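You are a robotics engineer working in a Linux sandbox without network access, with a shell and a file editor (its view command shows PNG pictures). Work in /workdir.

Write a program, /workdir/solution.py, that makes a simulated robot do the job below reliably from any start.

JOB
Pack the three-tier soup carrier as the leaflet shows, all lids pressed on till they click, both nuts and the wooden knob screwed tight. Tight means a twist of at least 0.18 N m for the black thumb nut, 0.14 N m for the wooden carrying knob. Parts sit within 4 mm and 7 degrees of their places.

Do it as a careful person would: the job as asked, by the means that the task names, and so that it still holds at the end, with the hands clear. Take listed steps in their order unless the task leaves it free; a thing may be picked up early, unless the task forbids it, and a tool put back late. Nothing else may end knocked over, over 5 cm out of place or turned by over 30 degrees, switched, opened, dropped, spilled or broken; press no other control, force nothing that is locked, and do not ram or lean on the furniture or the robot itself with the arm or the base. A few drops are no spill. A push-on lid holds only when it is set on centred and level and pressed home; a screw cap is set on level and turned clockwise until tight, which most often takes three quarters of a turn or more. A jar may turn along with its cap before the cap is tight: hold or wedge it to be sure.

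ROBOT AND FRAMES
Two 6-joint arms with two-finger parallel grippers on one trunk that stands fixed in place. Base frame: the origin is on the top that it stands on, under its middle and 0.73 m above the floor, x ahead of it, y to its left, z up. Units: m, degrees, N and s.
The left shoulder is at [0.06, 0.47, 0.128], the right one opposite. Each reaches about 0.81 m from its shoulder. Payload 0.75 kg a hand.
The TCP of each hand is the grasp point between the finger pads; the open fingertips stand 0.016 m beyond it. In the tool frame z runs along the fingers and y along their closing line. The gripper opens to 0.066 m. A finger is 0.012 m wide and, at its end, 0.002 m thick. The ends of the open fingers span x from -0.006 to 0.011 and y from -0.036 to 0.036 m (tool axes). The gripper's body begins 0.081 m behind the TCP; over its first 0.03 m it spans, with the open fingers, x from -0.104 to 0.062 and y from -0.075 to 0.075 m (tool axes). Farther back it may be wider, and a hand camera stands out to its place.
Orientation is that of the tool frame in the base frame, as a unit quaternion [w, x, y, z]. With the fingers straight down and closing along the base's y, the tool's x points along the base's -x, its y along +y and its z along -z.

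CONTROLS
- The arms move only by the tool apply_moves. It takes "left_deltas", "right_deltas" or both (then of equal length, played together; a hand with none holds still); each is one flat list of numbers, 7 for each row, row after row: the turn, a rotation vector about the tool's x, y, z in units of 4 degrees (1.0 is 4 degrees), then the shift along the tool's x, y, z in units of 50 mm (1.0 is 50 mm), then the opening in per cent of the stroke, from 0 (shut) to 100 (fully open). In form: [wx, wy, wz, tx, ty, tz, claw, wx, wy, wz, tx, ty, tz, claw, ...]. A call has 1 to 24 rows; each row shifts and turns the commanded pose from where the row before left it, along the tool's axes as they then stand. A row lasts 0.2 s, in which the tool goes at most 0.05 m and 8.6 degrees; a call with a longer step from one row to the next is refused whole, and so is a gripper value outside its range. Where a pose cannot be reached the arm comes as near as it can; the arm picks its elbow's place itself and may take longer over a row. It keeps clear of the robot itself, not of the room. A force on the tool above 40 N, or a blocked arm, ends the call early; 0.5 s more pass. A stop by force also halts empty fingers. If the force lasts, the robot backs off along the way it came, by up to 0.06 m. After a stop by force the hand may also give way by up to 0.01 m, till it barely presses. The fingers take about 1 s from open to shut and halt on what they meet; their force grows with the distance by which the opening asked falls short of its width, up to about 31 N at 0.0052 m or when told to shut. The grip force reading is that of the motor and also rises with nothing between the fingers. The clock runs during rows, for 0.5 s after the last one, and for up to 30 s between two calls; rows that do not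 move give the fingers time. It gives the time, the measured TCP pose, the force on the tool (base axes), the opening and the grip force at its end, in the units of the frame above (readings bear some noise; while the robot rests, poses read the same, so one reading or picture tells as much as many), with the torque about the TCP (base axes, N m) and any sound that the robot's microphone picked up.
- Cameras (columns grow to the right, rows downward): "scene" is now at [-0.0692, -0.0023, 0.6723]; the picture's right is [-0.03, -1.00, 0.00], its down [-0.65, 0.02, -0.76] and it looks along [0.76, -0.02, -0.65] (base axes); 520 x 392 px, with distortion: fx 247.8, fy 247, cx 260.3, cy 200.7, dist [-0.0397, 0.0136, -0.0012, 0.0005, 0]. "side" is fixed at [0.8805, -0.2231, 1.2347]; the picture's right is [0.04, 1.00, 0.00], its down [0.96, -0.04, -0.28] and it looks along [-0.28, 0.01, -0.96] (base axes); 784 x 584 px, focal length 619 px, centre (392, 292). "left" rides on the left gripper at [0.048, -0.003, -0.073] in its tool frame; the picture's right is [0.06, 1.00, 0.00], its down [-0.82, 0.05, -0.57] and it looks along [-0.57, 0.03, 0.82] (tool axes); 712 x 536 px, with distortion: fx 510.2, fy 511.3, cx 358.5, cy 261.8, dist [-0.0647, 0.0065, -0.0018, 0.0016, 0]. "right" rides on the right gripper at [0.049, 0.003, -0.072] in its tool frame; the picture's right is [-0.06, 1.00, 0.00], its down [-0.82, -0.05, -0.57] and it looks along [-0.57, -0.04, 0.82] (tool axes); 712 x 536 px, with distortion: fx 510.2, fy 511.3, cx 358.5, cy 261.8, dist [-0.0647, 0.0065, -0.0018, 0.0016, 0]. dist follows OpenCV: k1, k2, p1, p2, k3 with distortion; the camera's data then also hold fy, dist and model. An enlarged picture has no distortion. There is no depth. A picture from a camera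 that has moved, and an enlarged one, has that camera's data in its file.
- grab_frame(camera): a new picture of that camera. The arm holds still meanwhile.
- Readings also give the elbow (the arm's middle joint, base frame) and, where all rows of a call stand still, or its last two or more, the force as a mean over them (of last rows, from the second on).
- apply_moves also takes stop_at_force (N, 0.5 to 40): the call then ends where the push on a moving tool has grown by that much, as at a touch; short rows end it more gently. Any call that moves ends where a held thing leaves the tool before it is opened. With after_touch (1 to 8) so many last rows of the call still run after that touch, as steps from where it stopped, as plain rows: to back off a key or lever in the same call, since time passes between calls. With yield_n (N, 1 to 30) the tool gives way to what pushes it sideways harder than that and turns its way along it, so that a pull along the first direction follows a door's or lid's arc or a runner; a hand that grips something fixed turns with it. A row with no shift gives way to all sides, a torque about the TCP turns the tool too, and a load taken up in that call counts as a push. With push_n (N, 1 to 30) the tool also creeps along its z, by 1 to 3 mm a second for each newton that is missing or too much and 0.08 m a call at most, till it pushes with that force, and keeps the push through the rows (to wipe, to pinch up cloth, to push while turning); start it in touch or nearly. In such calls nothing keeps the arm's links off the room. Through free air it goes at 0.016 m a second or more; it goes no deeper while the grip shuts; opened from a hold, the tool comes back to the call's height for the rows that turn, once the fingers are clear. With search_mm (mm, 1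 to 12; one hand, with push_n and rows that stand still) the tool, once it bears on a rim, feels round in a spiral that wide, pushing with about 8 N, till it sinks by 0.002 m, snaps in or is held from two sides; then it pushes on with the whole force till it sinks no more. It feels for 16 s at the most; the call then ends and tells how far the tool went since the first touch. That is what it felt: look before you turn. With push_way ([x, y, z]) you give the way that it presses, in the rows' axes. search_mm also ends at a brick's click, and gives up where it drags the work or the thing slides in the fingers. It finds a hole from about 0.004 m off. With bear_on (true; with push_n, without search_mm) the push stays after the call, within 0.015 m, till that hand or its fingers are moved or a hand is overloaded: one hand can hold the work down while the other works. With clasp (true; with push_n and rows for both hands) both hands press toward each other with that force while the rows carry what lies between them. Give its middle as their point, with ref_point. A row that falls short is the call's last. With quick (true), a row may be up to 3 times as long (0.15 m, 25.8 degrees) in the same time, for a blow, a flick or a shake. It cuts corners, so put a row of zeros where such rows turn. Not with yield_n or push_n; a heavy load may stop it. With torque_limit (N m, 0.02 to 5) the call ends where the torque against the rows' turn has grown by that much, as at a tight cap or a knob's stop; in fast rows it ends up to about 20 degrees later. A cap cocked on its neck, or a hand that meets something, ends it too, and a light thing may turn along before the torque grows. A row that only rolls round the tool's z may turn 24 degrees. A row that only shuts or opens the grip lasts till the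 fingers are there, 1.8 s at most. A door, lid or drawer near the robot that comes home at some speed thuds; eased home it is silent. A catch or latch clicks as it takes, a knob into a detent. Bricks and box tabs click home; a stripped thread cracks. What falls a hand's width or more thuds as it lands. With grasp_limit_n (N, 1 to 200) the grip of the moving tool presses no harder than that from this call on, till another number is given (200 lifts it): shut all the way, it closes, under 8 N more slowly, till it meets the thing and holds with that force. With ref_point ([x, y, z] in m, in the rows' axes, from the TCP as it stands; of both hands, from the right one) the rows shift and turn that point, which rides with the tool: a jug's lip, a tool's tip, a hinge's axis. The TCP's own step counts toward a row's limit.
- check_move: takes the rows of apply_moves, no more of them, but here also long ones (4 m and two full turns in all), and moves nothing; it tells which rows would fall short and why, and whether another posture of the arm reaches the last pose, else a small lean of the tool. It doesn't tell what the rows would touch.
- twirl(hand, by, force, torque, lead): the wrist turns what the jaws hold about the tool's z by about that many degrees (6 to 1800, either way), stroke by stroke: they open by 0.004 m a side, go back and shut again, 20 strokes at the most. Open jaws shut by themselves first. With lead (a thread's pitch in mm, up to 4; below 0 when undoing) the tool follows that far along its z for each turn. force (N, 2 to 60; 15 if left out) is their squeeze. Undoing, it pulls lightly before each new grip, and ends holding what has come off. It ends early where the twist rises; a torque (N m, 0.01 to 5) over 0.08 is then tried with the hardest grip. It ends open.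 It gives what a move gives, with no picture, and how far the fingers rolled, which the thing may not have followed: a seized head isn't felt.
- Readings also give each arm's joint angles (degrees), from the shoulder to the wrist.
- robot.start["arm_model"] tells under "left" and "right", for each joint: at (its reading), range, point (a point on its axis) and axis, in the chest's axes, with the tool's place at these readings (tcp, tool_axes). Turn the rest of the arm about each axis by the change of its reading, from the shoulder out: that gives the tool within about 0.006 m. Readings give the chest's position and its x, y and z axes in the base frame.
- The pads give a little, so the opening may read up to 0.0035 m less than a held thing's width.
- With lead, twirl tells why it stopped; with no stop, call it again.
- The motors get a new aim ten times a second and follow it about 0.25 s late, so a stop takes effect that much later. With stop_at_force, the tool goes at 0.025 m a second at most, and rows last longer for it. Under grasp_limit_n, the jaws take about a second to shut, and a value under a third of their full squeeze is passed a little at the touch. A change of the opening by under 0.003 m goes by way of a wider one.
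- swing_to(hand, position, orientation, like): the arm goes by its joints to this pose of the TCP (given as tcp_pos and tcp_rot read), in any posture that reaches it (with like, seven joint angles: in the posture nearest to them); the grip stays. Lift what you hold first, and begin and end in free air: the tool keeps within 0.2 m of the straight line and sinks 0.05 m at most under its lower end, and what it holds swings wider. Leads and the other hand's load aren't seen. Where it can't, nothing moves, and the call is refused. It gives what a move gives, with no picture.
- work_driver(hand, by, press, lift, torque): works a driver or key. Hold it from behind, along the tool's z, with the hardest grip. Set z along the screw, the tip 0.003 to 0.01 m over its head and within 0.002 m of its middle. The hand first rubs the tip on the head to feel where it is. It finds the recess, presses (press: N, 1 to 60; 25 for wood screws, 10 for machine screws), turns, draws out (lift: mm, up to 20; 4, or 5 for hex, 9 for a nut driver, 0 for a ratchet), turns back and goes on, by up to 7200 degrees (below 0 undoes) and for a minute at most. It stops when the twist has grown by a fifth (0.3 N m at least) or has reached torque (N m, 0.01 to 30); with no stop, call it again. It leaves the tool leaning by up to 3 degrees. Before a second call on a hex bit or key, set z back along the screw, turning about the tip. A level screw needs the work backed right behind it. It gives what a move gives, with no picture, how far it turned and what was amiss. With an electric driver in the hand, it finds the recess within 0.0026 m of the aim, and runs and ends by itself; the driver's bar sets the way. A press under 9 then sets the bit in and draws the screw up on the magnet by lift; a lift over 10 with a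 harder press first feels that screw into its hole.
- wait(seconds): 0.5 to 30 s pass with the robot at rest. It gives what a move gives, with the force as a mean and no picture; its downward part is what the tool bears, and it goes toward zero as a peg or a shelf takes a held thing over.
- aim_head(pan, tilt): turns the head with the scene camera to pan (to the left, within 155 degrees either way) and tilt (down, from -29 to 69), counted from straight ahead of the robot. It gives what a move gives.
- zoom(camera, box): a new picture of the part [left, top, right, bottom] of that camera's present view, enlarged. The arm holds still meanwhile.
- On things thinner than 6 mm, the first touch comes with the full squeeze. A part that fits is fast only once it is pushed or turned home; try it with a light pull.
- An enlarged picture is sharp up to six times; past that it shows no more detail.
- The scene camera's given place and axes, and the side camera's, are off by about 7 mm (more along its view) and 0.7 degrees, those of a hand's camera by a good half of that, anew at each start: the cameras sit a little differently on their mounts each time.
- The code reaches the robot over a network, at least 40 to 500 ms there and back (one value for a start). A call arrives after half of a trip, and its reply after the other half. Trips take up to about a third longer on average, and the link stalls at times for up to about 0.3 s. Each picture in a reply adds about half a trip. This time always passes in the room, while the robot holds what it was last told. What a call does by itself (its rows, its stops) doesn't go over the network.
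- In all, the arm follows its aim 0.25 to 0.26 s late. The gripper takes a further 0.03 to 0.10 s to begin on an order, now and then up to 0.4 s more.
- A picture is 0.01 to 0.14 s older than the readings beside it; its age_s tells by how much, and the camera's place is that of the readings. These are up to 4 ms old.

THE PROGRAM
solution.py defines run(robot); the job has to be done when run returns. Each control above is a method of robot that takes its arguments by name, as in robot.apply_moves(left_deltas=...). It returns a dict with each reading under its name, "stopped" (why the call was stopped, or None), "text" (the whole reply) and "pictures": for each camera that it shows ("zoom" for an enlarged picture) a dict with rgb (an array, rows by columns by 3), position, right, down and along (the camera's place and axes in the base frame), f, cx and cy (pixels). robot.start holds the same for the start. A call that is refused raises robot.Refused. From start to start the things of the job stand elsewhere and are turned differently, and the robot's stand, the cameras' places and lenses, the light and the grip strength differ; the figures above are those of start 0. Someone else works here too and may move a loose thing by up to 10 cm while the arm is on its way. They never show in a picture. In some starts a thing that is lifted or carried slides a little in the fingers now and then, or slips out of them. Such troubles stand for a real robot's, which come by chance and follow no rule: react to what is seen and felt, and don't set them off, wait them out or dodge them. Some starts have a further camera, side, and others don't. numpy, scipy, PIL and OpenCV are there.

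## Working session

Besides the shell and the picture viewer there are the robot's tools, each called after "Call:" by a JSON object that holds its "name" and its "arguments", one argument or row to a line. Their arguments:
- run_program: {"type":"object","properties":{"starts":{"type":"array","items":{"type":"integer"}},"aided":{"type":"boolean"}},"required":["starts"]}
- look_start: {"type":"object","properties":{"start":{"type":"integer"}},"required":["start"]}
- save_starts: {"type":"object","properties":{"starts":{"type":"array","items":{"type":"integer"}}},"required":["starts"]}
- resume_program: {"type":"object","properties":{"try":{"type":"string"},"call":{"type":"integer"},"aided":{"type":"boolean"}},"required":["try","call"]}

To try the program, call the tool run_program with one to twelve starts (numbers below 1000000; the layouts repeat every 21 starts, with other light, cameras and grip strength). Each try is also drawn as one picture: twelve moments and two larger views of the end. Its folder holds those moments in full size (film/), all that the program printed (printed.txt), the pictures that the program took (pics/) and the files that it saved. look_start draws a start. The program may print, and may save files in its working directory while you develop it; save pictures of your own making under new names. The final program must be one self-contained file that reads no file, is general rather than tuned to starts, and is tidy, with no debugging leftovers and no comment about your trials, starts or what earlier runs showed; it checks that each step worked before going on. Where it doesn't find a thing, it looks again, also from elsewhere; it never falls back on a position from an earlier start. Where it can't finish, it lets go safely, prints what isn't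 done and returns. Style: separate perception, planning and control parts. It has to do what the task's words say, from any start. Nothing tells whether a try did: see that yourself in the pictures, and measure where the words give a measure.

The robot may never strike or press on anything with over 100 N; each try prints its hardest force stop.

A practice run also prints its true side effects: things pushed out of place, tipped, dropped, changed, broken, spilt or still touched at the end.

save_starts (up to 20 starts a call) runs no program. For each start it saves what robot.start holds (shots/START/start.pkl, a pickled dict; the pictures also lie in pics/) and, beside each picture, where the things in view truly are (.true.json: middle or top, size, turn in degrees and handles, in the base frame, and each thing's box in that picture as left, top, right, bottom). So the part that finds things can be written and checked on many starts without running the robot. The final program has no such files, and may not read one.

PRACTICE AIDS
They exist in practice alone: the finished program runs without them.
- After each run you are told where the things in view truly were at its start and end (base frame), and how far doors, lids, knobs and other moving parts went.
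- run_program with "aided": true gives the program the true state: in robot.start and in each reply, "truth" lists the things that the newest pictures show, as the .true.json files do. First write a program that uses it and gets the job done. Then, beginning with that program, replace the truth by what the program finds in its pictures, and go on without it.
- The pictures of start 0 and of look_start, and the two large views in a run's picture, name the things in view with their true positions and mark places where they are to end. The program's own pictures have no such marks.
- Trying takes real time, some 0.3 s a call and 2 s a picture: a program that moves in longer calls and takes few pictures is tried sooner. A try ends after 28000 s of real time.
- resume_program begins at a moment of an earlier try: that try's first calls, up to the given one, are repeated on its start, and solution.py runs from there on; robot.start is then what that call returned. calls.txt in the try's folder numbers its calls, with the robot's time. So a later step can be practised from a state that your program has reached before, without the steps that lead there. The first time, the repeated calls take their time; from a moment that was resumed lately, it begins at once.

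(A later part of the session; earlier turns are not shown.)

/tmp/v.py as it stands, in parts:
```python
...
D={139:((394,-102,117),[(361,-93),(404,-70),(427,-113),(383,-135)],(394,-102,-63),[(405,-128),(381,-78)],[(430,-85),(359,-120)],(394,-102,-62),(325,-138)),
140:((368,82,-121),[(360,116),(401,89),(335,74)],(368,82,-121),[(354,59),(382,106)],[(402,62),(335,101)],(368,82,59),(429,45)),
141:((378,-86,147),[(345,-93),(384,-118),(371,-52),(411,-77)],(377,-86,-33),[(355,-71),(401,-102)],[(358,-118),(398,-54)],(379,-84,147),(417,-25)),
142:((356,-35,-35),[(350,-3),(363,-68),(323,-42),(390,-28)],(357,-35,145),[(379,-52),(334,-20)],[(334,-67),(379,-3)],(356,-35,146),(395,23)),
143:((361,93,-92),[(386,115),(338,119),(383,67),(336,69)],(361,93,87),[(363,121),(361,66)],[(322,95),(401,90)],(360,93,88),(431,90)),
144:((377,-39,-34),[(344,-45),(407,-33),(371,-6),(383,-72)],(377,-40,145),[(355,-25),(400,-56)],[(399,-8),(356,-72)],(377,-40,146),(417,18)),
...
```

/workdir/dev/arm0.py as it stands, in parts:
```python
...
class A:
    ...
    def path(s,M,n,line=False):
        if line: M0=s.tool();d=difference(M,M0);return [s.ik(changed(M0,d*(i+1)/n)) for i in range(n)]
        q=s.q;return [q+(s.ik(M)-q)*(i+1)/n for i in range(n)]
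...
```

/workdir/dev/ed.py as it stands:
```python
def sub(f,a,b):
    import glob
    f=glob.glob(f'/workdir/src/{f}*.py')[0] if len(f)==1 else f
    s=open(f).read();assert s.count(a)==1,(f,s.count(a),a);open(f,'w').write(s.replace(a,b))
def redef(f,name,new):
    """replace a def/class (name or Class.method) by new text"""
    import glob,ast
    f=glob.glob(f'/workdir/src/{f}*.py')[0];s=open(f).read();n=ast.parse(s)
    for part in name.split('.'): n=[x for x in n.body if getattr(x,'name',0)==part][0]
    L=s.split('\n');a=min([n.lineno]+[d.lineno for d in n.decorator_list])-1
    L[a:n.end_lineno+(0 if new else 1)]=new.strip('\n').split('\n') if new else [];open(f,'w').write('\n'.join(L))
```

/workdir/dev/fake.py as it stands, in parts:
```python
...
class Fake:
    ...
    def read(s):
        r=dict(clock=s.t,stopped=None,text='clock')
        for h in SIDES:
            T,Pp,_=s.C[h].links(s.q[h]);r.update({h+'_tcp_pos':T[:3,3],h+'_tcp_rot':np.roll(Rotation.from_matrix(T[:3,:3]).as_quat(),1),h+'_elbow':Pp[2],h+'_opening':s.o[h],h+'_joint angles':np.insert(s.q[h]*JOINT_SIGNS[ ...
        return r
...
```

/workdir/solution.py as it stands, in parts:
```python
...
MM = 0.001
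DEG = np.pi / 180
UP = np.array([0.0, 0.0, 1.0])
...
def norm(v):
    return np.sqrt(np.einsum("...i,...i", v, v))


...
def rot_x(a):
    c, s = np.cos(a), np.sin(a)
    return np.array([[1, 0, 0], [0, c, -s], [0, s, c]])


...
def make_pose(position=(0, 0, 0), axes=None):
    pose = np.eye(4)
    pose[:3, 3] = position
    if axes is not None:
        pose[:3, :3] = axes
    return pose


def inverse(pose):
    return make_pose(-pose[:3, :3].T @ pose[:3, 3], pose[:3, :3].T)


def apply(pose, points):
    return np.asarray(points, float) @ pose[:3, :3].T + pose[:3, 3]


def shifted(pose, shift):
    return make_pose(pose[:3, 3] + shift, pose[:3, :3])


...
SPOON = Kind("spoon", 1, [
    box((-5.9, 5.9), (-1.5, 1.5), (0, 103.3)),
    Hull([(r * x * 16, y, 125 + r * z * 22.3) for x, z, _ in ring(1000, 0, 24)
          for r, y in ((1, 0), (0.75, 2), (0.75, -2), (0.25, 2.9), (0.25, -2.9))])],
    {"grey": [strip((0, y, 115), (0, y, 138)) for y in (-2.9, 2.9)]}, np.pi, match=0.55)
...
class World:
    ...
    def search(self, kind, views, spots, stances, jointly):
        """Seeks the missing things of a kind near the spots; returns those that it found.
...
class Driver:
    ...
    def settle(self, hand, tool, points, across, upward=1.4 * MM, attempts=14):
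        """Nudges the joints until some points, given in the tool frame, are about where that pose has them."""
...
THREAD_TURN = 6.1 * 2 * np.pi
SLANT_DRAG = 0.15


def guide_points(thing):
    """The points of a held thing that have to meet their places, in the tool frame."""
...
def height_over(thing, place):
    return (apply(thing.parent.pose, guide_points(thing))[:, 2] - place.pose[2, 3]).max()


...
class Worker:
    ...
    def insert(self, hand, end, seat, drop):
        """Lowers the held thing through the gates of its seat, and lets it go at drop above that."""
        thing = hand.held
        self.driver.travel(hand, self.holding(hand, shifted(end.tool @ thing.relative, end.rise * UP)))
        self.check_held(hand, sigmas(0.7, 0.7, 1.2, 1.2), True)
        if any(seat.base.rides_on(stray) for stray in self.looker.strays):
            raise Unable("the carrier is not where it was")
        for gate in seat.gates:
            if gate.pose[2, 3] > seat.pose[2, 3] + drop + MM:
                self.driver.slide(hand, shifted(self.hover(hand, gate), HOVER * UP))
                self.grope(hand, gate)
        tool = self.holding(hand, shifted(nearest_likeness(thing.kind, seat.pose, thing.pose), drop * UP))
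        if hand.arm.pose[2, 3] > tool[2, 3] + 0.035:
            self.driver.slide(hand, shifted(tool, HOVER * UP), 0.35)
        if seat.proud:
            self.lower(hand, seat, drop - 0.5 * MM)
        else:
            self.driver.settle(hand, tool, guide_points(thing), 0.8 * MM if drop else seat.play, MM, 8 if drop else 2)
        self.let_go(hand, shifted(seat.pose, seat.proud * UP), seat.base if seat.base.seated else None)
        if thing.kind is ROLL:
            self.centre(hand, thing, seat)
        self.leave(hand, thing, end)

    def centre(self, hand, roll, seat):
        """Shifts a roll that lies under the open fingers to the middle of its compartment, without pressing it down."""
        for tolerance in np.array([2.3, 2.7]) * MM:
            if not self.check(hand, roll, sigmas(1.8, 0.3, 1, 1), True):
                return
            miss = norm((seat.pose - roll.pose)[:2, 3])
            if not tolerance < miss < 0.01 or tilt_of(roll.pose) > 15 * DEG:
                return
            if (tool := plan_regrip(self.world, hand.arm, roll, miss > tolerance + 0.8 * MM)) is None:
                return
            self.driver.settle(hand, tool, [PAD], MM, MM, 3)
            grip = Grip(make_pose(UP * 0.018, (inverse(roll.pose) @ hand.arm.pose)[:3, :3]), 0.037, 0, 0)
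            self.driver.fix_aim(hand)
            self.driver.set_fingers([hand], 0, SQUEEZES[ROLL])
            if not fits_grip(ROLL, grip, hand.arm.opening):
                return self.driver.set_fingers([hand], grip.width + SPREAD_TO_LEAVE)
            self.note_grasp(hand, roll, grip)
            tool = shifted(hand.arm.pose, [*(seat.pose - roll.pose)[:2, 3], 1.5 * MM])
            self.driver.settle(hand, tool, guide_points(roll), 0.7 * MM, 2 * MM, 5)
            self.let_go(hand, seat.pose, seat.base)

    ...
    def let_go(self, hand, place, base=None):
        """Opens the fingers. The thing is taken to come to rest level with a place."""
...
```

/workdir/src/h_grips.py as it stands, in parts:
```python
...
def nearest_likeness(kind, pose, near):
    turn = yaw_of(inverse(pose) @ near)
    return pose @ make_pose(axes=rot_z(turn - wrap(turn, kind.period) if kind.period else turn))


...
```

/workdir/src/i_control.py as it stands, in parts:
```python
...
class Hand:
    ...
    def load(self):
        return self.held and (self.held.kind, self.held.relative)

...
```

View /tmp/ends.png

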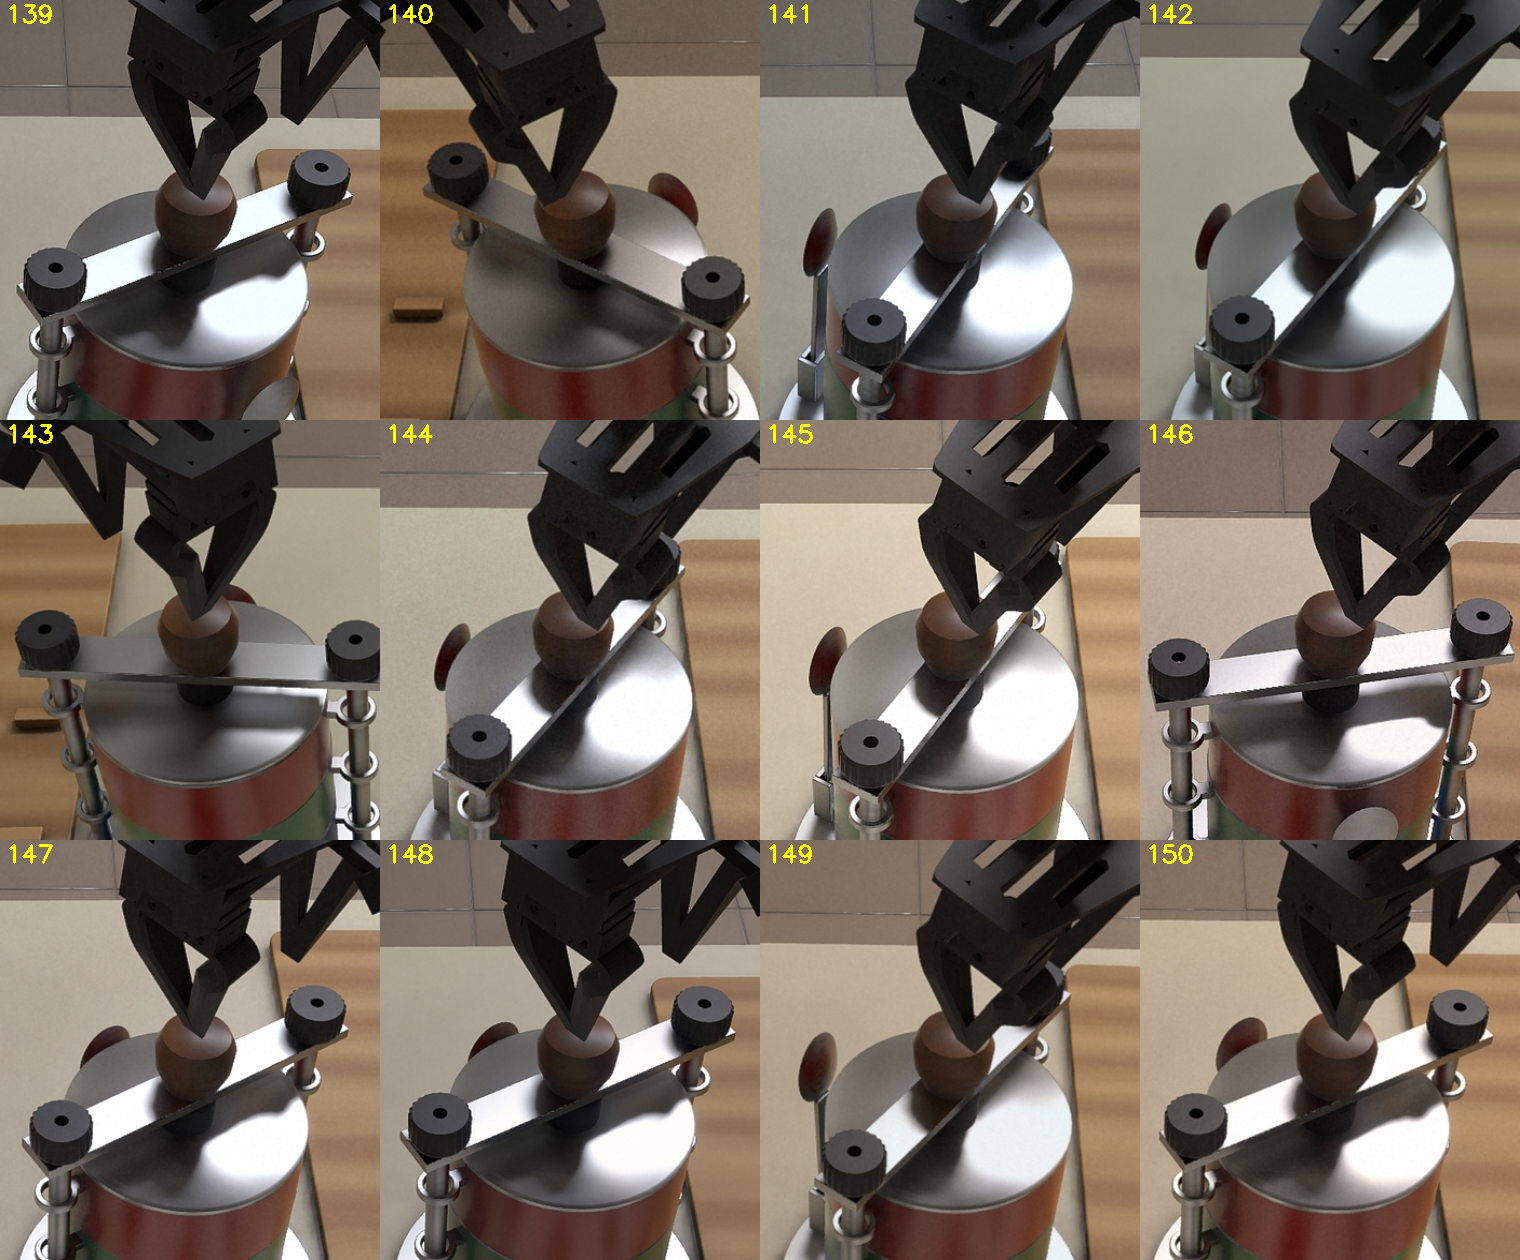

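View /tmp/ends2.png

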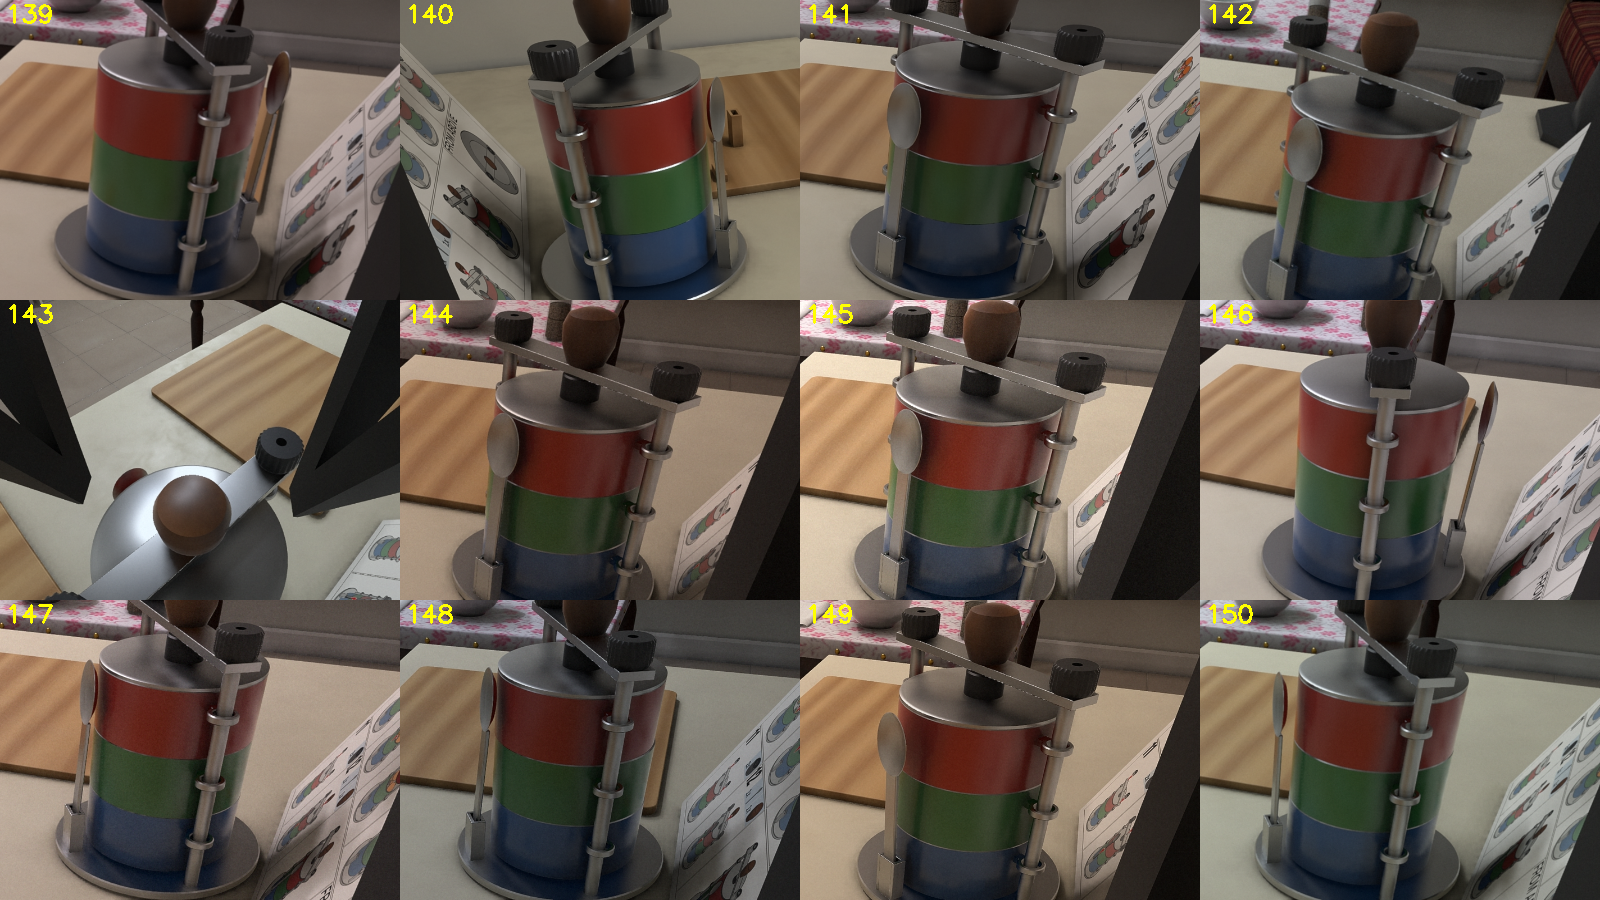

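```bash
cd /workdir && cat >> /tmp/v.py <<'E'
print()
for s,(b,r,g,p,ph,f,sp) in D.items():
    a=np.radians(f[2]);R=np.array([[np.cos(a),-np.sin(a)],[np.sin(a),np.cos(a)]]);print(s,np.round((np.array(sp)-f[:2])@R,1))
E
python /tmp/v.py | tail -12; grep -n -i -A4 "^FRAME =\|^SPOON\|^HOLDER\|^HELD_SPOON\|^SOCKET\|^def socket" src/c_parts.py | cut -c1-170; ls shots | tr '\n' ' '; python - <<'E'
import json,glob
f=sorted(glob.glob('/workdir/shots/*/pics/*.true.json'))
print(len(f));j=json.load(open(f[0]));print(type(j), list(j)[:5] if isinstance(j,dict) else '')
seen=set()
for g in f:
    j=json.load(open(g));L=j if isinstance(j,list) else j.get('things',[])
    for t in L:
        if ('spoon' in str(t.get('name')) or 'frame' in str(t.get('name'))) and t['name'] not in seen: seen.add(t['name']);print(t)
E
```

```text
139 [ -0.6 -77.8]
140 [ -0.3 -71.3]
141 [  0.3 -70.2]
142 [  0.1 -69.9]
143 [ -0.5 -71.1]
144 [ -0.7 -70.5]
145 [  0.1 -71.9]
146 [ -1.1 -77.5]
147 [  0.1 -69.6]
148 [ -0.7 -69.4]
149 [ -0.6 -75.6]
150 [  0.9 -72.6]
8:SOCKET_Y = -73.9
9-BOARD_TOP = 0.009
10-BOARD_HALF = np.array([0.165, 0.165])
11-
12-
--
68:FRAME = Kind("frame", 1, [
69-    Lathe([(0, 0), (85, 0), (85.8, 1), (85.8, 7), (85, 8), (0, 8)]),
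70-    *(Lathe([(0, 8), (5.2, 8), (5.2, 170), (2.7, 170), (2.7, 187), (0, 187)], (x, 0)) for x in (ROD_X, -ROD_X)),
71-    box((-10, 10), (SOCKET_Y - 5.5, SOCKET_Y + 5.5), (8, 42)),
72-    box((-7.2, 7.2), (SOCKET_Y - 2.8, SOCKET_Y + 2.8), (41.9, 42.01))],
--
86:SPOON = Kind("spoon", 1, [
87-    box((-5.9, 5.9), (-1.5, 1.5), (0, 103.3)),
88-    Hull([(r * x * 16, y, 125 + r * z * 22.3) for x, z, _ in ring(1000, 0, 24)
89-          for r, y in ((1, 0), (0.75, 2), (0.75, -2), (0.25, 2.9), (0.25, -2.9))])],
90-    {"grey": [strip((0, y, 115), (0, y, 138)) for y in (-2.9, 2.9)]}, np.pi, match=0.55)
91:SPOON_HANDLE = Kind("spoon", 1, SPOON.shape.solids[:1], {})
92:SPOON_HEAD = Kind("spoon", 1, [box((-5.9, 5.9), (-1.5, 1.5), (60, 104)), SPOON.shape.solids[1]],
93-                  {"steel": [strip((0, y, 65), (0, y, 138)) for y in (-2.9, 2.9)]}, np.pi)
94-POT_LID = Kind("pot lid", 2, [Lathe([(21.5, 0), (24.3, 0), (24.4, 13.3), (23.2, 15.1), (0, 15.1), (0, 12.1), (21.5, 12.1)])],
95-               {"orange": [ring(10, 15.1), ring(19, 15.1), ring(24.4, 8)]}, foot=24.3)
96-POT = Kind("pot", 2, [Lathe([(0, 0), (21, 0), (21, 29.1), (17.9, 29.1), (17.9, 20.5), (0, 20.5)])],
--
124:HOLDER = Kind("spoon holder", 1, [box((-10, 10), (-5.5, 5.5), (0, 34))],
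125-              {"brown": [strip((-7, y, 6), (7, y, 28)) for y in (-5.5, 5.5)]}, np.pi)
126:HELD_SPOON = Kind("spoon holder", 1, [*HOLDER.shape.solids, *SPOON.shape.solids],
127-                  {colour: [points] for kind in (HOLDER, SPOON) for colour, points in kind.paints.items()},
128-                  np.pi, match=0.3)
0 1 10 11 12 13 14 15 16 17 18 19 2 20 21 29 3 4 5 6 7 8 9 92
<class 'dict'> ['time_s', 'things']
{'name': 'carrier frame', 'centre': [0.51, -0.05, 0.093], 'size': [0.172, 0.172, 0.187], 'yaw': 90.0, 'tilt': 0, 'foot_top_z': [0.0, 0.187], 'box': [56, 180, 278, 547]}
{'name': 'carrier spoon', 'centre': [0.544, 0.217, 0.083], 'size': [0.032, 0.006, 0.147], 'yaw': 90.0, 'tilt': 2, 'foot_top_z': [0.009, 0.156], 'box': [516, 376, 598, 545]}
```

```bash
cd /workdir && for d in runs/041_start* runs/040_start*; do [ -f $d/log.txt ] || continue; echo "== $d"; awk '/MOVE spoon/{p=1} /MOVE knob/{p=0} p' $d/log.txt | grep -E "MOVE spoon|gate True|letgo|SEAT spoon True" | tail -4 | sed -E "s/ [0-9]+s +/ /" | cut -c1-150; done 2>&1 | head -80; grep -n -i "spoon" src/h_grips.py | cut -c1-190; sed -n '/^def side_grip\|^def grips_\|^def pinch/,/^$/p' src/h_grips.py | head -30; ls runs/041_start90/ck | sort -n | tail -3
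```

```text
== runs/041_start101
1238 MOVE spoon left pitch 30 at [-2.3 0.0 143.0] cost 0.2/4.6 [488.7 291.0 9.5] tilt 1 -> [411.6 27.8 20.1] SEAT
1271 gate True [2.1 3.0 -3.4 1.1 -0.3 0.2]
1279 letgo [0.5 1.0 10.9] tilt 0
1287 SEAT spoon True [-0.6 -2.1 1.1 -0.8 0.5 1.9]
== runs/041_start103
1112 MOVE spoon left pitch 20 at [-0.9 0.0 142.7] cost 0.2/4.4 [493.3 228.1 9.3] tilt 1 -> [414.6 25.2 19.7] SEAT
1146 gate True [0.2 -0.7 -4.3 0.3 -0.1 -0.0]
1149 letgo [-0.7 -0.4 11.5] tilt 0
1158 SEAT spoon True [0.4 -1.5 1.7 0.0 -0.9 1.1]
== runs/041_start119
1421 MOVE spoon left pitch 10 at [0.0 0.6 133.9] cost 0.1/4.6 [499.0 273.0 9.5] tilt 2 -> [416.2 135.4 20.2] SEAT
1454 gate True [-0.2 -0.2 -3.4 0.2 0.3 -0.7]
1456 letgo [-0.3 0.4 11.9] tilt 0
1464 SEAT spoon True [0.2 0.8 0.7 -0.6 0.4 -1.4]
== runs/041_start62
== runs/041_start70
1190 MOVE spoon left pitch 30 at [-2.3 0.0 138.0] cost 0.3/4.5 [544.6 180.4 9.4] tilt 1 -> [441.2 -22.9 19.9] SEAT
1224 gate True [-2.8 -0.3 -3.6 0.2 0.9 0.1]
1229 letgo [-0.5 -0.6 11.3] tilt 0
1238 SEAT spoon True [1.0 -1.2 -0.5 -3.3 1.8 -2.3]
== runs/041_start71
1205 MOVE spoon left pitch 30 at [-2.3 0.0 138.0] cost 0.3/4.2 [548.8 177.3 9.1] tilt 1 -> [438.2 -25.2 19.9] SEAT
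1242 gate True [-0.9 0.0 -2.9 0.1 0.0 -0.3]
1244 letgo [0.7 -0.5 12.0] tilt 0
1252 SEAT spoon True [0.2 -0.7 -0.4 0.8 -0.6 1.8]
== runs/041_start72
1419 MOVE spoon left pitch 30 at [-2.3 0.0 138.0] cost 0.3/3.7 [545.9 229.5 9.5] tilt 1 -> [466.5 10.9 20.1] SEAT
1457 gate True [-0.0 -0.1 -3.6 0.2 0.2 0.6]
1459 letgo [-0.3 -0.6 10.9] tilt 0
1467 SEAT spoon True [-0.8 0.1 1.0 0.2 0.2 5.4]
== runs/041_start74
== runs/041_start75
1207 MOVE spoon left pitch 38 at [-3.3 0.0 142.9] cost 0.3/5.0 [546.1 193.6 9.4] tilt 2 -> [466.8 -36.3 19.7] SEAT
1243 gate True [5.0 -1.1 -5.4 -0.0 -1.8 0.1]
1250 letgo [0.4 0.6 12.0] tilt 0
1258 SEAT spoon True [-1.5 1.9 0.5 -0.1 -3.2 0.2]
== runs/041_start86
1114 MOVE spoon left pitch 20 at [-0.9 0.0 137.7] cost 0.2/3.6 [492.4 234.8 9.4] tilt 1 -> [428.7 27.3 19.8] SEAT
1150 gate True [1.2 -1.2 -1.5 0.1 -0.2 0.1]
1151 letgo [-0.1 -0.7 11.0] tilt 0
1160 SEAT spoon True [-1.4 -0.7 0.2 -0.4 0.6 -0.4]
== runs/041_start90
1630 MOVE spoon left pitch 20 at [-0.0 -0.9 134.7] cost 0.2/6.4 [483.8 254.9 9.6] tilt 1 -> [399.1 -9.2 20.0] SEAT
1687 gate True [1.0 -0.1 -2.4 -0.0 -0.1 -0.5]
1691 letgo [0.8 0.3 12.0] tilt 0
1698 SEAT spoon True [0.1 0.9 0.4 -0.4 -0.2 -1.0]
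== runs/041_start94
1126 MOVE spoon left pitch 20 at [-0.9 0.0 137.7] cost 0.4/4.2 [541.4 183.6 9.0] tilt 1 -> [344.2 -56.7 19.9] SEAT
1160 gate True [1.9 0.0 -6.0 0.4 -0.2 0.4]
1161 letgo [0.4 -0.2 11.1] tilt 0
1169 SEAT spoon True [-0.8 0.1 0.3 -0.1 -0.9 -0.2]
== runs/040_start41
483 MOVE spoon left pitch 20 at [-0.9 0.0 147.7] cost 0.3/3.1 [540.3 230.6 8.9] tilt 2 -> [335.9 -65.2 12.3] SEAT
571 gate True [0.6 0.6 -4.9 0.3 -0.0 -0.6]
572 letgo [0.7 -0.4 3.1] tilt 0
580 SEAT spoon True [-0.6 -1.3 1.0 0.3 -1.8 -1.2]
== runs/040_start46
555 MOVE spoon left pitch 38 at [-3.3 0.0 136.9] cost 0.3/6.2 [488.1 181.5 8.4] tilt 1 -> [313.8 -138.6 20.2] SEAT
601 gate True [2.0 -0.9 -5.3 0.2 -0.3 -1.5]
609 letgo [0.1 -1.0 11.5] tilt 0
617 SEAT spoon True [-0.7 -0.7 0.7 0.3 -0.2 -0.1]
== runs/040_start51
492 MOVE spoon left pitch 20 at [-0.9 0.0 141.7] cost 0.3/4.2 [546.8 229.2 8.9] tilt 1 -> [461.8 25.1 12.0] SEAT
535 gate True [0.1 -0.5 -2.6 0.0 -0.1 0.4]
536 letgo [-0.6 -0.6 3.1] tilt 0
544 SEAT spoon True [-0.4 0.8 1.0 -0.9 1.4 3.2]
== runs/040_start53
336 MOVE spoon left pitch 45 at [-4.2 0.0 141.5] cost 0.3/6.1 [541.6 276.1 9.2] tilt 1 -> [494.6 -14.0 19.9] SEAT
367 gate True [0.5 0.5 -3.4 -0.1 0.0 2.5]
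370 letgo [0.1 0.3 11.3] tilt 0
378 SEAT spoon True [0.7 -0.1 -0.3 1.2 -1.8 0.7]
== runs/040_start55
544 MOVE spoon left pitch 38 at [3.3 -0.0 147.9] cost 0.3/3.8 [496.1 181.3 8.6] tilt 2 -> [330.1 -133.6 12.1] SEAT
585 gate True [0.2 -0.5 -6.2 0.3 -0.3 -1.1]
587 letgo [0.0 -0.8 3.0] tilt 0
595 SEAT spoon True [-0.4 -2.0 1.1 -1.6 0.3 1.6]
== runs/040_start58
317 gate True [-0.5 0.5 -4.7 0.4 0.2 -0.7]
319 letgo [0.3 -0.5 2.9] tilt 0
72:    SPOON: grips_at((0, 0, 120), (0, 180), 4.8) + grips_at((0, 0, 125), (0, 180), 4.6, cost=1.0)
74:    + turning_grips(SPOON, 92, 11.8, 90) + BOWL_GRIPS}
233:    stances = [rot_z(turn) for turn in np.arange(0, kind.period or 1, 60 * DEG) if kind is not SPOON]
235:    return [*(holder.pose for holder in world.of(HOLDER) if kind is SPOON),
266:    if thing.kind is SPOON:
302:    if np.any(np.abs(difference(grip.tool, move.grip.tool)) > sigmas(5, 5, 8, 8) * (2 if thing.kind is SPOON else 1)):
431:        return ({YOKE: 7, SPOON: 5.5, PHIAL: 4}.get(self.kind, 2.8) + concession) * MM
445:def spoon_seat(base, position):
446:    return Seat(SPOON, base, position, 34, 1.3, drops=(12, 19, 25))
467:    yield spoon_seat(frame, (0, SOCKET_Y, 8))
def grips_at(spot, yaws, width, pitches=PITCHES, cost=0.0):
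    """Grips, leaning by the pitches toward the yaws, whose fingertips come down to a spot (millimetres, degrees)."""
    grips = []
    for yaw, pitch in itertools.product(yaws, pitches):
        axes = rot_z(yaw * DEG) @ rot_y(np.pi - pitch * DEG)
        tips = (FINGER_CORNERS[:4] - PAD) @ axes[2]
        tool = make_pose(np.multiply(spot, MM) - axes @ PAD - UP * tips.min(), axes)
        grips.append(Grip(tool, width * MM, cost + ((pitch - 10) / 60) ** 2, (pitch - 50) * DEG * (60 < pitch < 90)))
    return grips

1630_2153.8_done.pkl
1698_2242.6_done.pkl
1851_2469.8_done.pkl
```

```bash
cd /workdir && sed -n 1,92p src/h_grips.py
```

```text
from g_paths import *

# =============================================================================
# Planning: grips, and how to bring a thing to its place
# =============================================================================

SPREAD_TO_TAKE, SPREAD_TO_LEAVE, SPREAD_TO_TWIST = 12 * MM, 5 * MM, 18 * MM
FREE = 12 * MM
# So many times farther than the palm does the elbow move when the hand is set straight.
ELBOW_SWAY = 2.3
SIGHT = rot_y(-23 * DEG) @ UP
MOVE_COST, DROP_COST, SLANT_COST = 2.0, 0.2 / MM, 12.0
PITCHES = (-20, -10, 0, 10, 20, 30, 38, 45, 50, 54, 57, 60)
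STEEP_PITCHES = (10, 20, 26, 32, 38, 44, 50)
TURNING_PITCHES = (-160, -135, -125, -70, -55, -45, 35, 45, 110, 135, 145, 180)
TIP_HEIGHT = 3.5 * MM

# tool: the tool's pose in the thing's frame. width: what is between the pads.
# slouch: the tilt with which the thing is let fall flat, where the hand would else meet the table.
Grip = collections.namedtuple("Grip", "tool width cost slouch")
# One end of a move: the tool's pose there, and the height from which it comes straight down.
End = collections.namedtuple("End", "cost tool rise")
NO_END = End(np.inf, None, 0.0)


def grips_at(spot, yaws, width, pitches=PITCHES, cost=0.0):
    """Grips, leaning by the pitches toward the yaws, whose fingertips come down to a spot (millimetres, degrees)."""
    grips = []
    for yaw, pitch in itertools.product(yaws, pitches):
        axes = rot_z(yaw * DEG) @ rot_y(np.pi - pitch * DEG)
        tips = (FINGER_CORNERS[:4] - PAD) @ axes[2]
        tool = make_pose(np.multiply(spot, MM) - axes @ PAD - UP * tips.min(), axes)
        grips.append(Grip(tool, width * MM, cost + ((pitch - 10) / 60) ** 2, (pitch - 50) * DEG * (60 < pitch < 90)))
    return grips


def turning_grips(kind, height, width, yaw=0):
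    """Grips from all around a point of a thing's axis, with which it is turned by a right angle at a time."""
    grips, spot = [], UP * height * MM
    for pitch in TURNING_PITCHES:
        axes = rot_z(yaw * DEG) @ rot_y(np.pi - pitch * DEG)
        ways = np.sign(axes[:, 2].round(6))
        tips = ((FINGER_CORNERS[:4] - PAD) @ axes.T * ways).max(0)
        depths = np.where(ways > 0, kind.shape.high - spot, spot - kind.shape.low) - TIP_HEIGHT
        grips.append(Grip(make_pose(spot - ways * np.maximum(tips - depths, 0) - axes @ PAD, axes), width * MM, 6.0, 0))
    return grips


WALL_GRIPS = [grip for bearing in range(45, 136, 15) for grip in grips_at(
    rot_z(bearing * DEG) @ [58.7, 0, 33.5], (bearing - 90, bearing + 90), 2.5, (0, 15, 30, 40, 50), ((bearing - 90) / 70) ** 2)]
BOWL_GRIPS = [grip._replace(tool=make_pose(axes=rot_x(-np.pi / 2)) @ grip.tool)
              for yaw, width in ((30, 35), (-30, 35), (58, 41), (-58, 41))
              for grip in grips_at((0, -125, 1.3), (yaw, yaw + 180), width, (20, 35, 48), 8.0)]
GRIPS = {
    BLUE_TIN: WALL_GRIPS, GREEN_TIN: WALL_GRIPS, RED_TIN: WALL_GRIPS,
    ROLL: grips_at((0, 0, 7), [0], 38.8, (-15, 15, *PITCHES, 70, 80)) + grips_at((0, 0, 15), [0], 38, cost=2.0)
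    + turning_grips(ROLL, 14, 38.8),
    POT: grips_at((0, 0, 13), [0], 42, (*PITCHES, 65, 72)) + grips_at((0, 0, 20.5), [0], 42, STEEP_PITCHES, 1.0)
    + turning_grips(POT, 17, 42),
    POT_LID: grips_at((0, 0, 3), [0], 48.8, (*PITCHES, 67, 74, 81)) + turning_grips(POT_LID, 7.5, 48.8)
    + grips_at((0, 0, 6.5), [0], 48.8, STEEP_PITCHES, 1.2) + grips_at((0, 0, 10), [0], 48.8, STEEP_PITCHES, 5.0),
    PHIAL: grips_at((0, 0, 26), [0], 19.2) + grips_at((0, 0, 30), [0], 19.2, STEEP_PITCHES, 1.0)
    + grips_at((0, 0, 13), [0], 18, (45, 52, 58), 0.1) + grips_at((-6.3, 0, 11), [0], 18, (38, 45, 52, 58), 0.6)
    + grips_at((-2.5, 0, 12), [0], 18, [90]) + grips_at((-6.5, 0, 22), [0], 19, (110, 122, 135))
    + turning_grips(PHIAL, 20, 18),
    STEEL_LID: grips_at((0, 0, 10), [0], 27.6),
    NUT: grips_at((0, 0, 4), [0], 29, (*PITCHES, 67, 74, 81, 88)) + grips_at((0, 0, 10), [0], 29, STEEP_PITCHES, 4.0)
    + turning_grips(NUT, 8, 29),
    KNOB: grips_at((0, 0, 13), [0], 37.6, (*PITCHES, 65)) + turning_grips(KNOB, 20, 37.6),
    YOKE: [grip for x, z in ((0, 0), (22, -2), (-22, -2), (12, 1.2), (-12, 1.2))
           for grip in grips_at((x, 0, z), (0, 180), 24, PITCHES[2::1 + (z > 0)], max(z, 0))],
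    SPOON: grips_at((0, 0, 120), (0, 180), 4.8) + grips_at((0, 0, 125), (0, 180), 4.6, cost=1.0)
    + grips_at((0, 0, 88), (0, 180), 3, (60, 70)) + grips_at((0, 0, 117), (90, 270), 32, cost=2.0)
    + turning_grips(SPOON, 92, 11.8, 90) + BOWL_GRIPS}


def twisting_grips(height, depth, width):
    """Grips whose axis of roll meets a round thing's axis at a height, and at a depth beyond the TCP (millimetres)."""
    return [Grip(make_pose(UP * (height + 4 * np.sin(pitch)) * MM, rot_y(np.pi - pitch)) @ make_pose(-UP * depth * MM),
                 width * MM, pitch / (8 * DEG), 0) for pitch in np.arange(0, 43, 3) * DEG]


# Lids are pressed with the shut fingertips; nuts and the knob are turned by the wrist.
FASTENING_GRIPS = {NUT: twisting_grips(11, 11, 29), KNOB: twisting_grips(21, 6, 37.6),
                   **{kind: grips_at((-2, 0, kind.height / MM + 4), [0], 0, PITCHES[2:]) for kind in (POT_LID, STEEL_LID)}}


def likenesses(kind, pose, slouch=0.0):
    """The poses in which a thing looks as it does in this one, each tipped by slouch."""
    if kind.period:
        turns = np.arange(0, 2 * np.pi - 0.01, kind.period)
    else:
```

```bash
cd /workdir && cat > /tmp/v2.py <<'E'
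import glob,json,os,cv2,numpy as np,re
rows=[]
for s in (147,148,146,150):
    t0=int(re.search(r'(\d+) s: spoon in place',open(f'runs/042_start{s}/printed.txt').read())[1])
    fs=sorted(glob.glob(f'runs/042_start{s}/pics/*.png'),key=lambda f:int(os.path.basename(f).split('_')[0]))[-70:]
    J={f:json.load(open(f[:-3]+'json')) for f in fs}
    last=[f for f in fs if J[f]['position'][2]<.6][-1]
    L=[f for f in fs if np.linalg.norm(np.subtract(J[f]['position'],J[last]['position']))<.002]
    print(s,t0,[(os.path.basename(f),J[f].get('time_s')) for f in L])
    L=[L[i] for i in np.linspace(0,len(L)-1,4).astype(int)]
    r=[]
    for f in L:
        im=cv2.resize(cv2.imread(f),(480,360))[::-1,::-1][:,40:440].copy();cv2.putText(im,f'{s} '+os.path.basename(f)[:4],(5,22),0,.7,(0,255,255),2);r.append(im)
    rows.append(np.hstack(r))
cv2.imwrite('/tmp/m.png',np.vstack(rows))
E
python /tmp/v2.py; cat dev/stub.py; cat runs/040_start41/solution.py; sed -n '/^def main/,$p' dev/harness.py
```

```text
147 1824 [('1380_zoom.png', None), ('1390_zoom.png', None), ('1397_zoom.png', None)]
148 2007 [('1276_zoom.png', None), ('1287_zoom.png', None), ('1297_zoom.png', None), ('1304_zoom.png', None)]
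146 2350 [('1755_zoom.png', None), ('1765_zoom.png', None), ('1775_zoom.png', None), ('1782_zoom.png', None)]
150 2133 [('1362_zoom.png', None), ('1373_zoom.png', None), ('1383_zoom.png', None), ('1390_zoom.png', None)]
import sys;sys.path.insert(0,'/workdir/dev')
from harness import *
def run(robot):
    main(robot)
import sys;sys.path.insert(0,'/workdir/dev')
from spoonexp import *
def run(robot):
    main(robot)
def main(robot,resume=None):
    S.most=1 if robot.start['clock']>1 else 5
    try:
        if robot.start['clock']>1: job=load(robot);(resume or go_on)(job)
        else: S.robot=Spy(robot);S.job=Job(S.robot);S.job.run();S.job.worker.stand_clear();log('FINISHED');print('finished')
    except Exception: log(traceback.format_exc()[-900:]);print(traceback.format_exc()[-100:])
```

View /tmp/m.png

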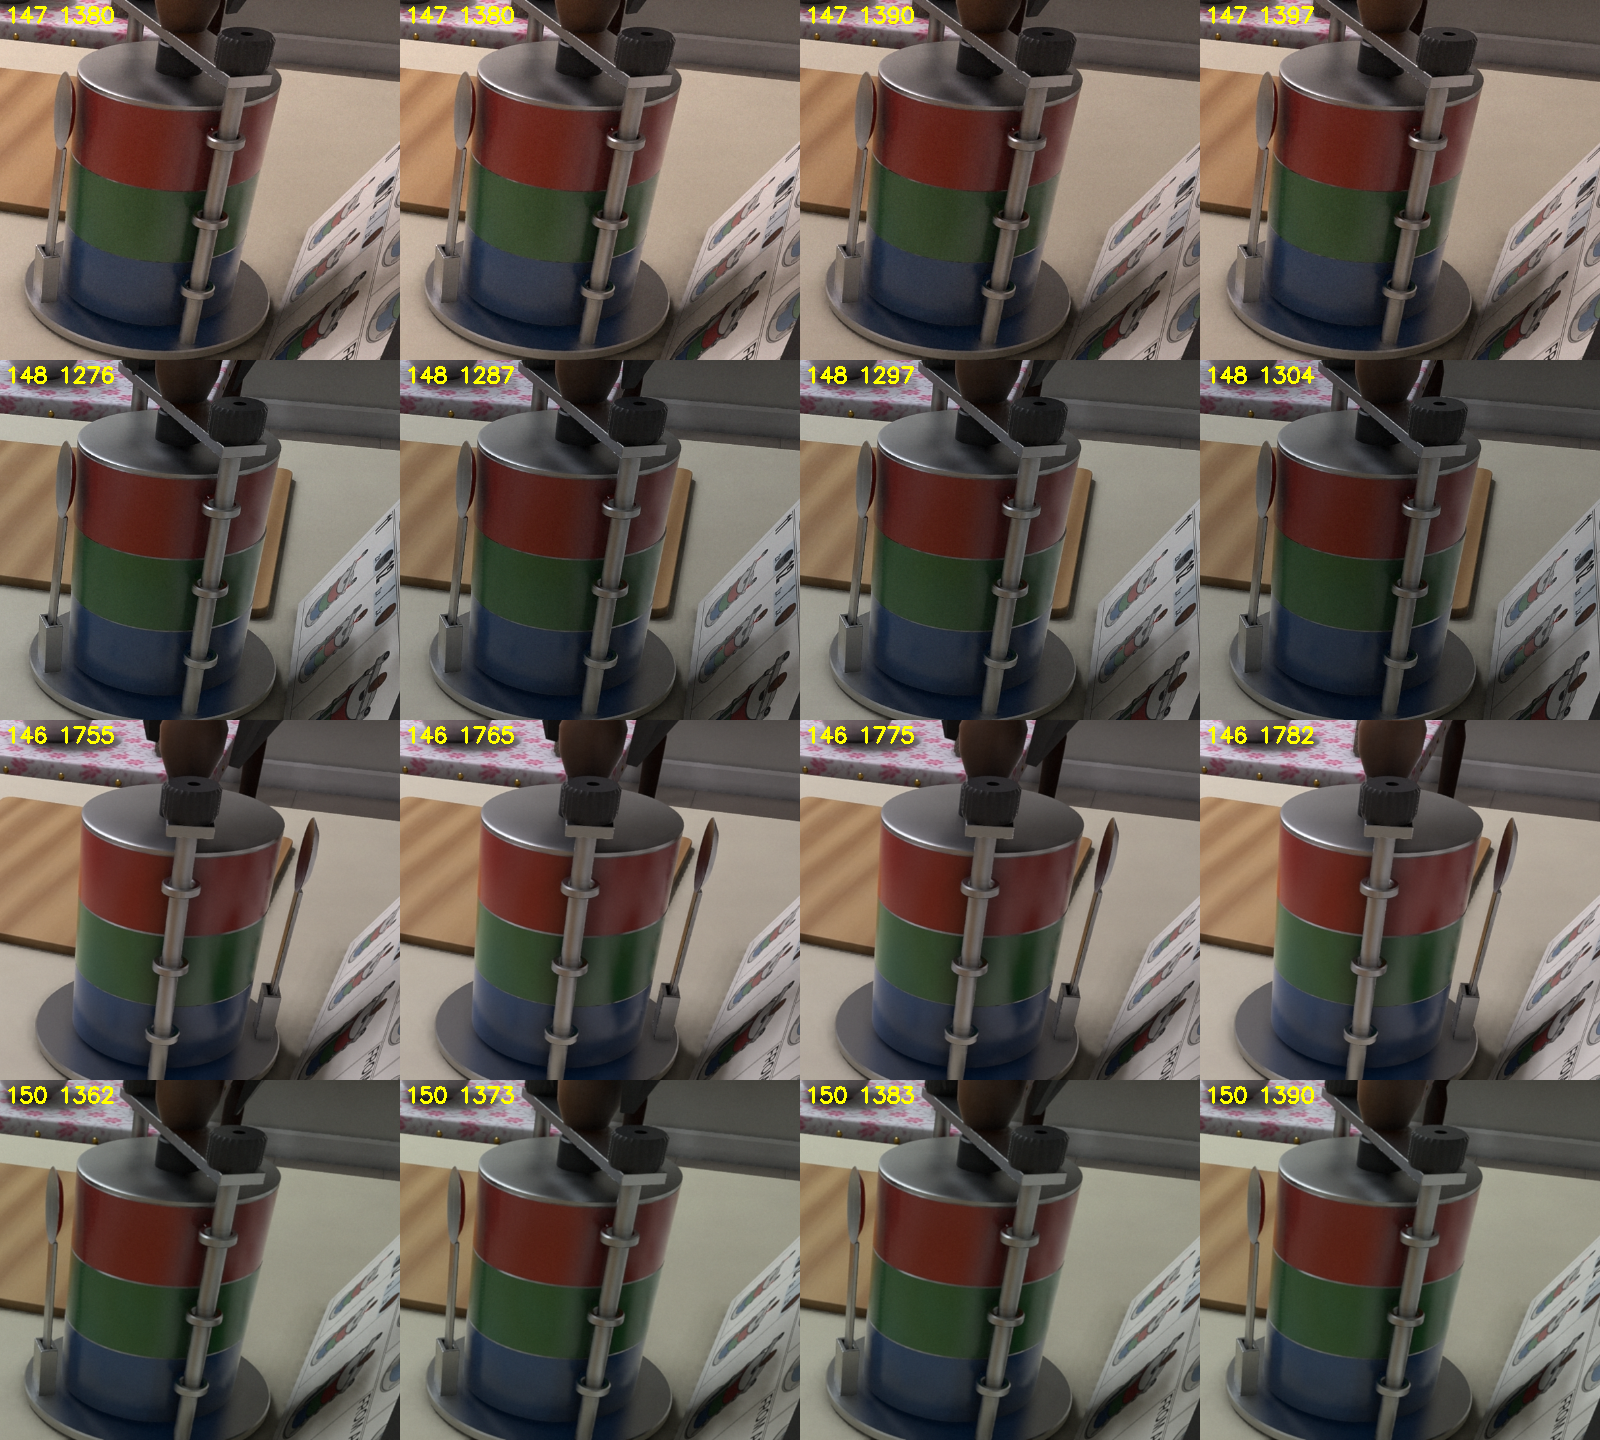

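```bash
cd /workdir && cp -r src /tmp/src_042 && cp solution.py dev/solution_042.py && cat dev/spoonexp.py && grep -n "class Spy" -A22 dev/harness.py | cut -c1-200 && cat > /tmp/e.py <<'E'
from ed import *
sub('k','''SLANT_DRAG = 0.15
''','''SLANT_DRAG = 0.15
# How the spoon stands with its foot in the middle of its socket and its handle against the rim.
SPOON_AT_REST = make_pose(axes=rot_x(2.1 * DEG))
''')
sub('k','''        self.let_go(hand, shifted(seat.pose, seat.proud * UP), seat.base if seat.base.seated else None)
''','''        place = self.lean_on_rim(hand, seat) if thing.kind is SPOON else shifted(seat.pose, seat.proud * UP)
        self.let_go(hand, place, seat.base if seat.base.seated else None)
''')
sub('k','''    def centre(self, hand, roll, seat):''','''    def lean_on_rim(self, hand, seat):
        """Draws the spoon against its socket's rim, so that it cannot slump across the socket; returns where it will rest."""
        spoon, place = hand.held, seat.pose @ SPOON_AT_REST
        leaning = nearest_likeness(SPOON, place, spoon.pose) @ make_pose(UP * height_over(spoon, seat))
        bowl = UP * 0.125
        tool = shifted(hand.arm.pose, apply(leaning, bowl) - apply(spoon.pose, bowl))
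        self.driver.settle(hand, tool, [apply(spoon.relative, bowl)], 0.8 * MM, 1.5 * MM, 6)
        spoon.relative = inverse(hand.arm.pose) @ leaning
        return place

    def centre(self, hand, roll, seat):''')
E
./py /tmp/e.py; sed -n '/^def nearest_likeness/,/^$/p' src/h_grips.py
```

```text
"""short try: frame, tins, lid, yoke, then the spoon back and forth with several grips"""
from harness import *
def run_(job):
    W=job.world;w=job.worker
    job.persist(job.find_things);job.set_up()
    for seat in leaflet_seats(job.frame):
        if seat.kind in (BLUE_TIN,GREEN_TIN,RED_TIN,YOKE): job.complete(seat)
    depths=np.roll([130,124,119],int(abs(job.frame.pose[0,3])*1e5)%3)
    sp=W.of(SPOON)[0]
    for i,z in enumerate(depths):
        for base,pos in ((job.frame,(0,SOCKET_Y,8)),(W.of(HOLDER)[0],(0,0,0)))[:1+(i<2)]:
            GRIPS[SPOON]=grips_at((0,0,z if base is job.frame else 130),(0,180),4.4);sp.grips_tried=[];sp.seated=False
            log('TRIAL',z,base.name);seat=spoon_seat(base,pos);job.persist(job.fill,seat,0);mark(job,'spoon')
Job.run=run_
wrapm(Worker,'check_held',None,lambda c,r,s,h,*a:h.held.kind is SPOON and log('  INHAND',difference(h.grip.tool@h.held.relative,np.eye(4))/UN,s.filter.doubt(h.held,s.world.of(FRAME)[0])[:3]/MM))
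15:class Spy:
16-    def __init__(s,r): s.r=r;s.start=r.start;s.Refused=r.Refused
17-    def __getattr__(s,name):
18-        def f(**a):
19-            S.n+=1
20-            try: r=getattr(s.r,name)(**a)
21-            except s.Refused as e: log('REFUSED',name,e);raise
22-            S.last=r
23-            if 'clock' in r:
24-                S.clock=r['clock']
25-                ex=[x for x in r['text'].split('\n') if not re.match(r'(clock|left_|right_|chest|head pan|left joints allow|right joints allow|stops so far)',x) and 'mean' not in x]
26-                if ex: log('TEXT',name,ex)
27-            return r
28-        return f
29-class P(pickle.Pickler):
30-    def persistent_id(s,o):
31-        if isinstance(o,Kind): return next((k for k,v in vars(c_parts).items() if v is o),'sq%f'%(2*o.shape.high[1]))
32-        if isinstance(o,Spy): return 'robot'
33-        if isinstance(o,(Patch,Shape)): return 'none'
34-class U(pickle.Unpickler):
35-    def persistent_load(s,k): return S.robot if k=='robot' else None if k=='none' else squashed(ROLL,float(k[2:])) if k[:2]=='sq' else getattr(c_parts,k)
36-def mark(job,name):
37-    S.unables=0
def nearest_likeness(kind, pose, near):
    turn = yaw_of(inverse(pose) @ near)
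    return pose @ make_pose(axes=rot_z(turn - wrap(turn, kind.period) if kind.period else turn))
```

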